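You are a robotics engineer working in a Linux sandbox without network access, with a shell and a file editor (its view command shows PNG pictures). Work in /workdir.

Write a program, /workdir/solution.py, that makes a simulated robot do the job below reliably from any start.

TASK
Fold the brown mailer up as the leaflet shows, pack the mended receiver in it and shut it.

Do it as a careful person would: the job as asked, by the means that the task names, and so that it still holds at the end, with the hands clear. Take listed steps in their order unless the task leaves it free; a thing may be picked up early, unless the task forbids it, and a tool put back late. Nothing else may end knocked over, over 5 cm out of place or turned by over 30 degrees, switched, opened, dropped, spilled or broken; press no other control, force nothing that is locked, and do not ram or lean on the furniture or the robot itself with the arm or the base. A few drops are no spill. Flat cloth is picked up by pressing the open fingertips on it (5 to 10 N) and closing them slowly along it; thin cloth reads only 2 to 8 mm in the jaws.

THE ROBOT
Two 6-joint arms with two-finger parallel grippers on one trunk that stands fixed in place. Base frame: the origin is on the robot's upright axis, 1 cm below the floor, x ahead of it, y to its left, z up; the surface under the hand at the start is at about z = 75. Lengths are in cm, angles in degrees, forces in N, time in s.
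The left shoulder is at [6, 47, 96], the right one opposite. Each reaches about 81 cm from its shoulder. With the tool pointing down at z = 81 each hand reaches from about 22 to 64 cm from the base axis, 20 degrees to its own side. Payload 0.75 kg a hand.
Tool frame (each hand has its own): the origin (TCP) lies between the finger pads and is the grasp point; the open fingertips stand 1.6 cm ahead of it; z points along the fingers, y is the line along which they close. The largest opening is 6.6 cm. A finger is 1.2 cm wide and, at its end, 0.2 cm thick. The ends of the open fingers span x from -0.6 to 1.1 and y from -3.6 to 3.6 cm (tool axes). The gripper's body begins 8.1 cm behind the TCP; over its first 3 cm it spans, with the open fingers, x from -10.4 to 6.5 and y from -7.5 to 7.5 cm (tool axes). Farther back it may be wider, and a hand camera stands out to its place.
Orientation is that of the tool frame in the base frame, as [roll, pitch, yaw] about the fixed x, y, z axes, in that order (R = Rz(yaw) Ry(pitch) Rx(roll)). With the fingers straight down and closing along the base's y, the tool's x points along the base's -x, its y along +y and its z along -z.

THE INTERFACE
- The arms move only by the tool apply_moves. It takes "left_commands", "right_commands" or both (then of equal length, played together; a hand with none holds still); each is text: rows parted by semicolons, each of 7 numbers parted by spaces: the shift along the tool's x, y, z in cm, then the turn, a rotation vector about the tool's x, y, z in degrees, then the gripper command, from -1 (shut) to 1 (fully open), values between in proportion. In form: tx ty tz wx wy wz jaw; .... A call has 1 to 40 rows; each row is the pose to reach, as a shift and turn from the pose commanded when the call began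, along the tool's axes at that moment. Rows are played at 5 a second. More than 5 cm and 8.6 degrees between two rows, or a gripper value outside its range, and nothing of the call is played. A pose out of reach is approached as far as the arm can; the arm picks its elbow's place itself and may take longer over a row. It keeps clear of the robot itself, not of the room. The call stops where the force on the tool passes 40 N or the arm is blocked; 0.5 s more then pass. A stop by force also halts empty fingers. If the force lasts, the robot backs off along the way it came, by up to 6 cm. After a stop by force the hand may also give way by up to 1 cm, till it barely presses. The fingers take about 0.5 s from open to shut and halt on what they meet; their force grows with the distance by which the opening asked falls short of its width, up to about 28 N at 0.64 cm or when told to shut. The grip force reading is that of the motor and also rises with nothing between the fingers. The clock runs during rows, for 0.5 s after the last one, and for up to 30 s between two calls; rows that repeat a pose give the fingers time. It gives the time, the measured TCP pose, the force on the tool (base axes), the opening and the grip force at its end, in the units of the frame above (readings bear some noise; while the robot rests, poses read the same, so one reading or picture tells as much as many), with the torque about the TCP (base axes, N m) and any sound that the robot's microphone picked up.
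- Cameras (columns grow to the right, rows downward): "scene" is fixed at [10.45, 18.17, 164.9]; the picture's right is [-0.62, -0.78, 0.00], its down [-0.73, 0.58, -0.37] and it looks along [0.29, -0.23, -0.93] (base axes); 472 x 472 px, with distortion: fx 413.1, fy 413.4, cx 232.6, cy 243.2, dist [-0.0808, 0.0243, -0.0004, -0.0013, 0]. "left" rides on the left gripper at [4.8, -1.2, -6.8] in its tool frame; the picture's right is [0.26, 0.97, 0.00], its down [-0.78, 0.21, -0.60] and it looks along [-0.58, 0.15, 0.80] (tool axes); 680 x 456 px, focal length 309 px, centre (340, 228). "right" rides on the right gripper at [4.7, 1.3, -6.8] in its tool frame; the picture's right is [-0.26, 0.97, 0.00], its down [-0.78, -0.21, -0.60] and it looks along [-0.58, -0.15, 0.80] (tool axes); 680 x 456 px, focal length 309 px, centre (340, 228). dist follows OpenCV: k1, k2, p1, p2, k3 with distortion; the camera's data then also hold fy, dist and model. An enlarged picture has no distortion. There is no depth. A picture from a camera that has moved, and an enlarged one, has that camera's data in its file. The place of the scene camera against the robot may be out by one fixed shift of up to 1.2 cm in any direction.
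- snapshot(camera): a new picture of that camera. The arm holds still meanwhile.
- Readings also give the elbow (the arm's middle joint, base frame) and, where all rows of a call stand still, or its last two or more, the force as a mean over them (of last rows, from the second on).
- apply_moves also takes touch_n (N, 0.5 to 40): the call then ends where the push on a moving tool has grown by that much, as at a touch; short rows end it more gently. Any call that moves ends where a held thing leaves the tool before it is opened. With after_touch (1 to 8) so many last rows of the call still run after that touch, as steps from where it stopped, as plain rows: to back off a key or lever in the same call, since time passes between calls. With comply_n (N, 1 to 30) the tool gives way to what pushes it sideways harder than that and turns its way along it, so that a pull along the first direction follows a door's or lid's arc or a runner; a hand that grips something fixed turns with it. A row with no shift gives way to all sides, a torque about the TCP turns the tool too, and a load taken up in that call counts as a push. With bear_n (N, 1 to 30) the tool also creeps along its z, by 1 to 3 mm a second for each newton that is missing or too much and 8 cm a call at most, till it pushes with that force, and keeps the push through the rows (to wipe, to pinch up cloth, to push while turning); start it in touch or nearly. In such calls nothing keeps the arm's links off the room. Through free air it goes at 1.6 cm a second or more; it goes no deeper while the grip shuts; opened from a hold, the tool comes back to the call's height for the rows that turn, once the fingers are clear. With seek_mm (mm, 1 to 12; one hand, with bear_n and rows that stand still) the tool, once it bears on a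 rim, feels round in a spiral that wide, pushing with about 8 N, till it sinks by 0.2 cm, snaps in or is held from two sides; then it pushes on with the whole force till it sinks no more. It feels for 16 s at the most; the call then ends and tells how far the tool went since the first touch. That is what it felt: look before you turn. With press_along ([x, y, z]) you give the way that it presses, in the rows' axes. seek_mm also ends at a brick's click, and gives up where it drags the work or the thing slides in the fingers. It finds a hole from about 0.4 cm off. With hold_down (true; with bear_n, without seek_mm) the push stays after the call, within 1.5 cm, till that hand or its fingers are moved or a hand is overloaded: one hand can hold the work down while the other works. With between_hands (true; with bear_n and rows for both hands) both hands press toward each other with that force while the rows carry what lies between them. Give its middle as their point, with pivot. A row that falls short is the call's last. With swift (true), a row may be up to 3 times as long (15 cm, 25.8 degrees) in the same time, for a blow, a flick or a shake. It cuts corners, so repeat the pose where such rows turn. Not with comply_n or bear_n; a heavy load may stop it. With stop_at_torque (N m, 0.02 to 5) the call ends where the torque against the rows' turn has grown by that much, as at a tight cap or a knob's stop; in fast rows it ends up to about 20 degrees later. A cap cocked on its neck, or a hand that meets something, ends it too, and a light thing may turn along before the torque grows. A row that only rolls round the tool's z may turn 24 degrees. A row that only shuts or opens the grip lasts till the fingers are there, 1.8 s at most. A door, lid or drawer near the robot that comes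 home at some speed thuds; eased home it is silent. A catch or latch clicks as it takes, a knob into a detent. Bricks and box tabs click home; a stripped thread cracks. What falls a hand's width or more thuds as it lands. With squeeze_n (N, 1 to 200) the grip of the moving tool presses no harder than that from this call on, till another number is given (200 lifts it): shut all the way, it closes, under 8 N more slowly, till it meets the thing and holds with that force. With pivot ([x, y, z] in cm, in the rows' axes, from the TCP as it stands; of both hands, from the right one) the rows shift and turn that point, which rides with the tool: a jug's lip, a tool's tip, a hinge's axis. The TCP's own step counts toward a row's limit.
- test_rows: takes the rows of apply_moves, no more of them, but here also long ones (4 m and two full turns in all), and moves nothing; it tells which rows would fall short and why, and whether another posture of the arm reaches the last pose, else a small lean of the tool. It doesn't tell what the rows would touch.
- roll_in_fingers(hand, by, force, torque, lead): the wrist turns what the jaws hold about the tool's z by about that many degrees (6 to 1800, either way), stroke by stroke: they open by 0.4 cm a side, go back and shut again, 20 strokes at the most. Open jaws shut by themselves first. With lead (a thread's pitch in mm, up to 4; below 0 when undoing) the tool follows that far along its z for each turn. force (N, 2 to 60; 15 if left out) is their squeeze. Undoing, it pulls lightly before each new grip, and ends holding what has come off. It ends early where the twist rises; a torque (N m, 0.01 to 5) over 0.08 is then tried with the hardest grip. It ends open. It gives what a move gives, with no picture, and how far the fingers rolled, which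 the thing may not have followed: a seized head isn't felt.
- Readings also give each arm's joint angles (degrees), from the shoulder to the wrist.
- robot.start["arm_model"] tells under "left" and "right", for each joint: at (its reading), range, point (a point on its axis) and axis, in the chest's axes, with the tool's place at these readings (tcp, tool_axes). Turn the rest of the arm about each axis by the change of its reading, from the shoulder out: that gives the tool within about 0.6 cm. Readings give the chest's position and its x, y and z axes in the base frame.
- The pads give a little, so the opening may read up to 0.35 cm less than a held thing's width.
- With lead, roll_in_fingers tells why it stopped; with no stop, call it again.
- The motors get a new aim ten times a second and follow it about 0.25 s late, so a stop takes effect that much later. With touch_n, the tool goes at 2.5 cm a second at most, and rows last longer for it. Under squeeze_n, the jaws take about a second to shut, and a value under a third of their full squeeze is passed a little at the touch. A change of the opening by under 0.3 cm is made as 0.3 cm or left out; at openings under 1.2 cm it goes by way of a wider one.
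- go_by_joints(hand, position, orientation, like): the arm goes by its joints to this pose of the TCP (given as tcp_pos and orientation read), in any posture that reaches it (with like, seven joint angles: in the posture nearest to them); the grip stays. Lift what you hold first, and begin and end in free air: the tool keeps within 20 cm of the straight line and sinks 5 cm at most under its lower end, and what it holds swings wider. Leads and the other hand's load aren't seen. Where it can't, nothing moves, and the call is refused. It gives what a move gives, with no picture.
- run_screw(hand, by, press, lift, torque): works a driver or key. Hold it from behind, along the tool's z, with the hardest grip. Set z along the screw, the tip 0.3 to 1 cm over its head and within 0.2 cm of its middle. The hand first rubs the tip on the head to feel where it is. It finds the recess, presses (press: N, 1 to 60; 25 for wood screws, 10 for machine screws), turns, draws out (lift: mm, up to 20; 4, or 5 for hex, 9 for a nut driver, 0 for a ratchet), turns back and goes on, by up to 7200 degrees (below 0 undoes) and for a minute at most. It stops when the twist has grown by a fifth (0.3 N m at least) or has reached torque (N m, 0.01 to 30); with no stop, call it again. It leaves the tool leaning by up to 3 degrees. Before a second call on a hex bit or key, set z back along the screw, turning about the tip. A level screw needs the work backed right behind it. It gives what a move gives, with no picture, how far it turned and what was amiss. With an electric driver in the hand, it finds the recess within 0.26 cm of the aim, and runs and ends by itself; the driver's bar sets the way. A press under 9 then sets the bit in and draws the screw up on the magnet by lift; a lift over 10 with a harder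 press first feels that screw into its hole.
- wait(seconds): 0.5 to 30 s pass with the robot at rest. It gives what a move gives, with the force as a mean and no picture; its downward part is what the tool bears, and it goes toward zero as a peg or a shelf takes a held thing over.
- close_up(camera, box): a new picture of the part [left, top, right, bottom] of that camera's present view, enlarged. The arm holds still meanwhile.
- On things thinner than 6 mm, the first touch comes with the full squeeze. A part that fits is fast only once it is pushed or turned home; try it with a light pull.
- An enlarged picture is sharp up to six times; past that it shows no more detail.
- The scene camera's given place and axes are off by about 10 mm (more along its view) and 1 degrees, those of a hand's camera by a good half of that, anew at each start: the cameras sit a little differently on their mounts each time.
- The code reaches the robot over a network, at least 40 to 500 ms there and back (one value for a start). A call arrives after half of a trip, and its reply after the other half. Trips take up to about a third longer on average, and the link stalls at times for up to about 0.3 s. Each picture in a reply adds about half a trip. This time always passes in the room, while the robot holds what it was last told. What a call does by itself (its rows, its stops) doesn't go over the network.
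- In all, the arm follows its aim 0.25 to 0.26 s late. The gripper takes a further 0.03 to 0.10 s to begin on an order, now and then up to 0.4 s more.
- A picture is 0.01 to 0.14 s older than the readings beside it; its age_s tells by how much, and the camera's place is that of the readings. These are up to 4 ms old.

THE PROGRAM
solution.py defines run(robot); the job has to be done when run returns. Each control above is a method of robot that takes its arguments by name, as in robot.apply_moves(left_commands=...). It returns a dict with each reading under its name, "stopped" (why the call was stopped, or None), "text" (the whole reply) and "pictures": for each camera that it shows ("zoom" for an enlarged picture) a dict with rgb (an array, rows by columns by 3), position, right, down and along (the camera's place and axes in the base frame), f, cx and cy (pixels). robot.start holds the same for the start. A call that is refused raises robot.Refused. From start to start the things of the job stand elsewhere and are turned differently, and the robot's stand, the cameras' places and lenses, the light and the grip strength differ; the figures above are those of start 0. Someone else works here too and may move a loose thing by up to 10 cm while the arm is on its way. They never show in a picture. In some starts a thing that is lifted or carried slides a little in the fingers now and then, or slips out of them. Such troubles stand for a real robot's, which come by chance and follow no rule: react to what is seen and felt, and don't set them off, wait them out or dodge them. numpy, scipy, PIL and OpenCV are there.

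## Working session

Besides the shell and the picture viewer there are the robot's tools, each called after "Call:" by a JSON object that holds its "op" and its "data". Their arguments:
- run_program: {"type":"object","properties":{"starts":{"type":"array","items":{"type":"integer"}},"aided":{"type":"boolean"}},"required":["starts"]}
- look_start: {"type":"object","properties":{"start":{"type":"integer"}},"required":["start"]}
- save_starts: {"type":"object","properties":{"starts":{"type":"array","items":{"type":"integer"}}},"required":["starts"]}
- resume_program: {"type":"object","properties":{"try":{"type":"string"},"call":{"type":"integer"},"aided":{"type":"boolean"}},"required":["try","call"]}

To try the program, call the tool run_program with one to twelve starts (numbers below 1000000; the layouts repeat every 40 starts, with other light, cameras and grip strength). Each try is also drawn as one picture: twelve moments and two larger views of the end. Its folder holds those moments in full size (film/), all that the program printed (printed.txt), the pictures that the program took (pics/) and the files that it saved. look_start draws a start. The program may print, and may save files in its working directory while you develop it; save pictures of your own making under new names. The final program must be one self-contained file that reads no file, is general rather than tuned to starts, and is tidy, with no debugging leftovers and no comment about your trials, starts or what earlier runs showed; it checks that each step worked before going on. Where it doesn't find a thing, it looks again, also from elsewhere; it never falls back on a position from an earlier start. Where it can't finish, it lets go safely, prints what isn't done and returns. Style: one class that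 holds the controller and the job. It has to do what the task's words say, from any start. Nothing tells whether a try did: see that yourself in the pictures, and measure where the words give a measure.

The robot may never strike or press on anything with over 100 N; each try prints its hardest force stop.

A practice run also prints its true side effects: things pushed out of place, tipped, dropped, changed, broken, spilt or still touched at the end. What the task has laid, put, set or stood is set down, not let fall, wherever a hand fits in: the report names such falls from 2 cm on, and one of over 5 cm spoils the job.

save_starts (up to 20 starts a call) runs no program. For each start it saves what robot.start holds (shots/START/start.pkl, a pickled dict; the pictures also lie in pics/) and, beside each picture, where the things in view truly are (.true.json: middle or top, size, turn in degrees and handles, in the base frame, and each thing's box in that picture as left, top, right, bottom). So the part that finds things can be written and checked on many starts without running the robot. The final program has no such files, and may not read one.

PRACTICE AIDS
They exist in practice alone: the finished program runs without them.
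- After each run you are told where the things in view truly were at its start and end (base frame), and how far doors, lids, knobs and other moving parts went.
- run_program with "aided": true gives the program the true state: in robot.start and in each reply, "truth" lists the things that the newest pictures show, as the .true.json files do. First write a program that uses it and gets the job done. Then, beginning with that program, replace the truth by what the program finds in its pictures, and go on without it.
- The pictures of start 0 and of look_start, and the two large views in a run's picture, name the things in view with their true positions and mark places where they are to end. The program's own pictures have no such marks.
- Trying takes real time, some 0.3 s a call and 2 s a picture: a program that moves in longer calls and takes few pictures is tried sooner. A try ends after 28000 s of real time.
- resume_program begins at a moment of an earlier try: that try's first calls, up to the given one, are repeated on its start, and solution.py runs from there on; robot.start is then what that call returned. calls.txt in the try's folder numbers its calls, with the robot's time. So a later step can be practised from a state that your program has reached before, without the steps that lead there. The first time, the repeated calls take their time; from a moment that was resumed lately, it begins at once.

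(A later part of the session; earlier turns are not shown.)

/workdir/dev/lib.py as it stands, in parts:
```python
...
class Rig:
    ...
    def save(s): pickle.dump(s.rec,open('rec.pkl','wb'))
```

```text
truly, parts that move: brown mailer front wall turns from 90 (shut) to 0 (open) degrees: 0 at the start, 0 to 147.9 on the way, 89.3 at the end; brown mailer left front ear turns from 90 (shut) to 0 (open) degrees: -0 at the start, -32.5 to 149.9 on the way, 89.4 at the end; brown mailer left outer wall turns from 90 (shut) to 0 (open) degrees: -0 at the start, -0 to 90.4 on the way, 89.5 at the end; brown mailer left wall top turns from 90 (shut) to 0 (open) degrees: -0 at the start, -0 to 98.6 on the way, 90.5 at the end; brown mailer left inner wall turns from 90 (shut) to 0 (open) degrees: -0 at the start, -0 to 108.8 on the way, 88.8 at the end; brown mailer left back ear turns from 90 (shut) to 0 (open) degrees: 0 at the start, -27.8 to 151 on the way, 89.4 at the end; brown mailer back wall turns from 90 (shut) to 0 (open) degrees: -0 at the start, -0 to 148.2 on the way, 91.1 at the end; brown mailer right front ear turns from 90 (shut) to 0 (open) degrees: -0 at the start, -32.5 to 150.1 on the way, 89.4 at the end
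The receiver is packed and the mailer is shut.

start 267: the program ran to its end; ended at 1084 s after 352 calls; force stops 0; side effects: none; picture: runs/129_start267/film.png
truly, at the start (base frame, cm): brown mailer middle [31.2, 7.4, 75.0], turned -76.0 degrees; mended receiver middle [43.7, -12.5, 76.0], turned 113.0 degrees; brown mailer inside top [31.6, 7.5, 75.1], turned -76.0 degrees; brown mailer left lid wing middle [44.0, 20.0, 75.0], turned to 0.0 degrees (shut 90.0, open 0.0); brown mailer right inner wall middle [35.3, -9.0, 75.0], turned to -0.0 degrees (shut 90.0, open 0.0); brown mailer right wall top middle [34.6, -6.2, 75.0], turned to -0.0 degrees (shut 90.0, open 0.0); brown mailer left back ear middle [36.1, 19.1, 75.0], turned to 0.0 degrees (shut 90.0, open 0.0); brown mailer right outer wall middle [33.9, -3.3, 75.0], turned to -0.0 degrees (shut 90.0, open 0.0); brown mailer right front ear middle [26.2, -4.4, 75.0], turned to -0.0 degrees (shut 90.0, open 0.0); brown mailer lid middle [46.2, 11.1, 75.0], turned to -0.0 degrees (shut 90.0, open 0.0); brown mailer right back ear middle [41.1, -0.7, 75.0], turned to 0.0 degrees (shut 90.0, open 0.0); brown mailer back wall middle [38.8, 9.3, 75.0], turned to -0.0 degrees (shut 90.0, open 0.0); brown mailer tuck flap middle [53.2, 12.9, 75.0], turned to -0.0 degrees (shut 90.0, open 0.0); brown mailer left outer wall middle [28.5, 18.0, 75.0], turned to -0.0 degrees (shut 90.0, open 0.0); brown mailer left wall top middle [27.8, 20.9, 75.0], turned to -0.0 degrees (shut 90.0, open 0.0); brown mailer left inner wall middle [27.1, 23.7, 75.0], turned to -0.0 degrees (shut 90.0, open 0.0)
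truly, at the end (base frame, cm): brown mailer right wall top middle [37.2, -2.1, 80.3], turned to 90.9 degrees (shut 90.0, open 0.0); brown mailer left wall top middle [37.0, 14.0, 80.3], turned to 90.9 degrees (shut 90.0, open 0.0); brown mailer right outer wall middle [37.2, -2.4, 77.6], turned to 89.5 degrees (shut 90.0, open 0.0); brown mailer left outer wall middle [37.0, 14.3, 77.6], turned to 89.5 degrees (shut 90.0, open 0.0); brown mailer right lid wing middle [37.3, -1.3, 78.1], turned to 88.8 degrees (shut 90.0, open 0.0); brown mailer left lid wing middle [37.0, 13.2, 78.1], turned to 88.8 degrees (shut 90.0, open 0.0); brown mailer right inner wall middle [37.2, -1.7, 77.7], turned to 88.3 degrees (shut 90.0, open 0.0); brown mailer left inner wall middle [37.0, 13.6, 77.7], turned to 88.4 degrees (shut 90.0, open 0.0); racing wheel middle [33.9, -29.3, 78.4], turned -1.0 degrees; brown mailer lid middle [37.2, 6.0, 80.0], turned to 91.5 degrees (shut 90.0, open 0.0); racing wheel middle [42.3, -29.5, 78.4], turned -1.0 degrees; brown mailer tuck flap middle [32.2, 5.9, 77.5], turned to 88.0 degrees (shut 90.0, open 0.0); brown mailer front wall middle [31.9, 5.9, 77.6], turned to 89.3 degrees (shut 90.0, open 0.0); brown mailer back wall middle [42.2, 6.0, 77.6], turned to 91.1 degrees (shut 90.0, open 0.0); wheel board middle [38.0, -32.8, 75.4], turned -91.0 degrees; racing wheel middle [42.2, -36.3, 78.4], turned 179.0 degrees
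truly, parts that move: brown mailer left lid wing turns from 90 (shut) to 0 (open) degrees: 0 at the start, -19.2 to 144.9 on the way, 88.8 at the end; brown mailer right inner wall turns from 90 (shut) to 0 (open) degrees: -0 at the start, -0 to 102 on the way, 88.3 at the end; brown mailer right wall top turns from 90 (shut) to 0 (open) degrees: -0 at the start, -0.5 to 98.4 on the way, 90.9 at the end; brown mailer left back ear turns from 90 (shut) to 0 (open) degrees: 0 at the start, -30.9 to 149.9 on the way, 89.4 at the end; brown mailer right outer wall turns from 90 (shut) to 0 (open) degrees: -0 at the start, -0 to 90.4 on the way, 89.5 at the end; brown mailer right front ear turns from 90 (shut) to 0 (open) degrees: -0 at the start, -46.7 to 152.9 on the way, 89.4 at the end; brown mailer lid turns from 90 (shut) to 0 (open) degrees: -0 at the start, -0 to 91.5 on the way, 91.5 at the end; brown mailer right back ear turns from 90 (shut) to 0 (open) degrees: 0 at the start, -30.9 to 153.7 on the way, 89.4 at the end
The receiver is packed and the mailer is shut.
```

```bash
cd /workdir && python3 - <<'EOF'
from PIL import Image, ImageDraw
import glob
runs=sorted(glob.glob('runs/129_start*'))
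W,H=260,300
o=Image.new('RGB',(6*W,4*H))
for i,r in enumerate(runs):
    pics=sorted(glob.glob(r+'/pics/*_left.png'))
    film=sorted(glob.glob(r+'/film/*.png'))
    for j,p in enumerate((pics[-3],pics[-1])):
        m=Image.open(p).convert('RGB').crop((190,110,190+W,110+H))
        ImageDraw.Draw(m).text((4,4),r[-3:],fill='yellow')
        o.paste(m,((i%6)*W,((i//6)*2+j)*H))
o.save('/tmp/sheet129.png')
EOF
cmp solution.py runs/129_start240/solution.py && echo "solution.py is the tested file"; grep -nE "open\(|pickle|truth|imwrite|\.save\(" solution.py; sed -n '/def pack_receiver/,/# -------/p' solution.py
```

```text
solution.py is the tested file
    def pack_receiver(self):
        hand = 'right'
        self.stand_by(*HANDS)
        self.look()
        if self.receiver_inside():
            return True
        self.pick_receiver(self.find_receiver(self.receiver[:2]), (-19,))
        axes = lean(hand, 0, -19, 90)
        start, at = self.aim[hand][0], vec(0, 0.1, CARD + GRIP_HEIGHT) + axes[:, 2]
        self.move(hand, way(start + 1.5 * Z))
        self.travel({hand: way(vec(22, start[1] - 4, 2.2), axes)})
        self.move(hand, way(vec(22, -3, 2.2)), way(vec(17, -3, 2.5)), way(vec(15, -2.5, 8)),
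                  way(at - 7 * axes[:, 2]), step=2.5)
        self.set_receiver_down(at)
        self.move(hand, way(vec(19, -4, 13)), step=2.5)
        return False

    def receiver_inside(self):
        self.move('right', way(vec(9, -2.5, 13), lean('right', -8, -8)), step=3, dwell=2)
        seen = self.spot_receiver(self.snapshot('right'))
        self.stand_by('right')
        return bool(seen) and all(abs(self.to_mailer(vec(*seen[:2], 0))[:2]) < (6, 4))

    # ---------------------------------------------------------------- holding the mailer
```

View /tmp/sheet129.png

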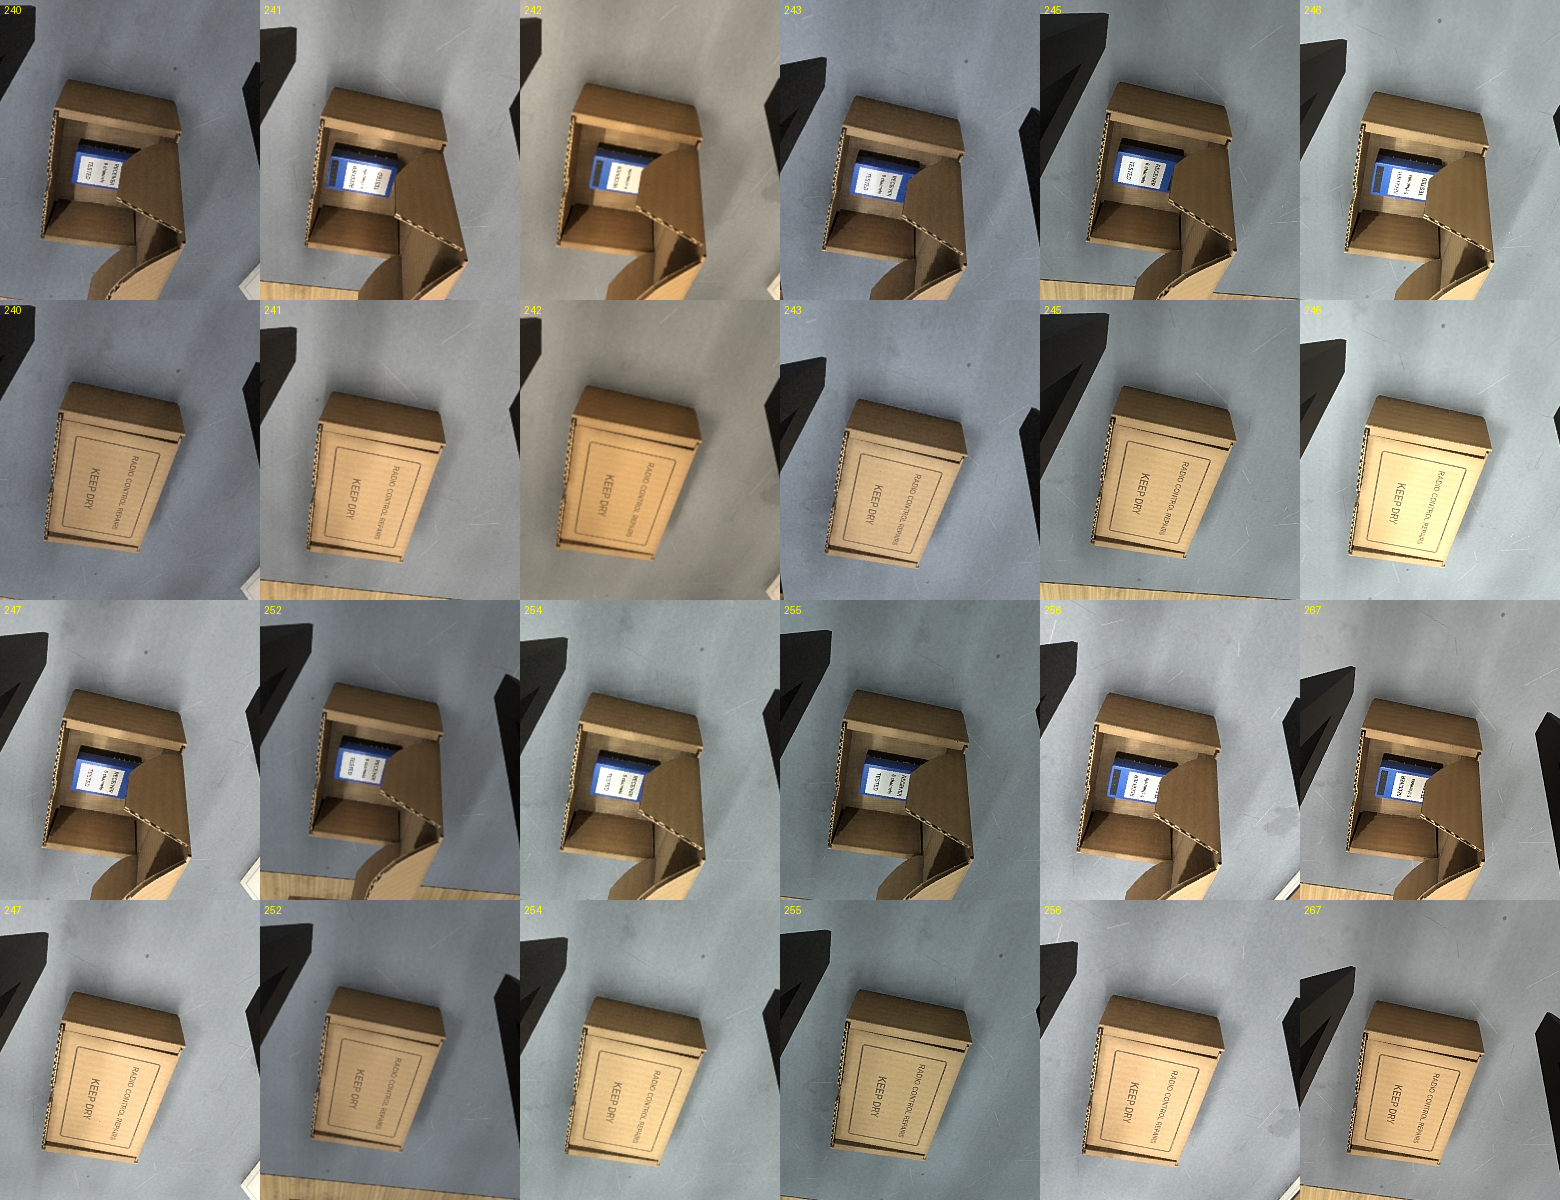

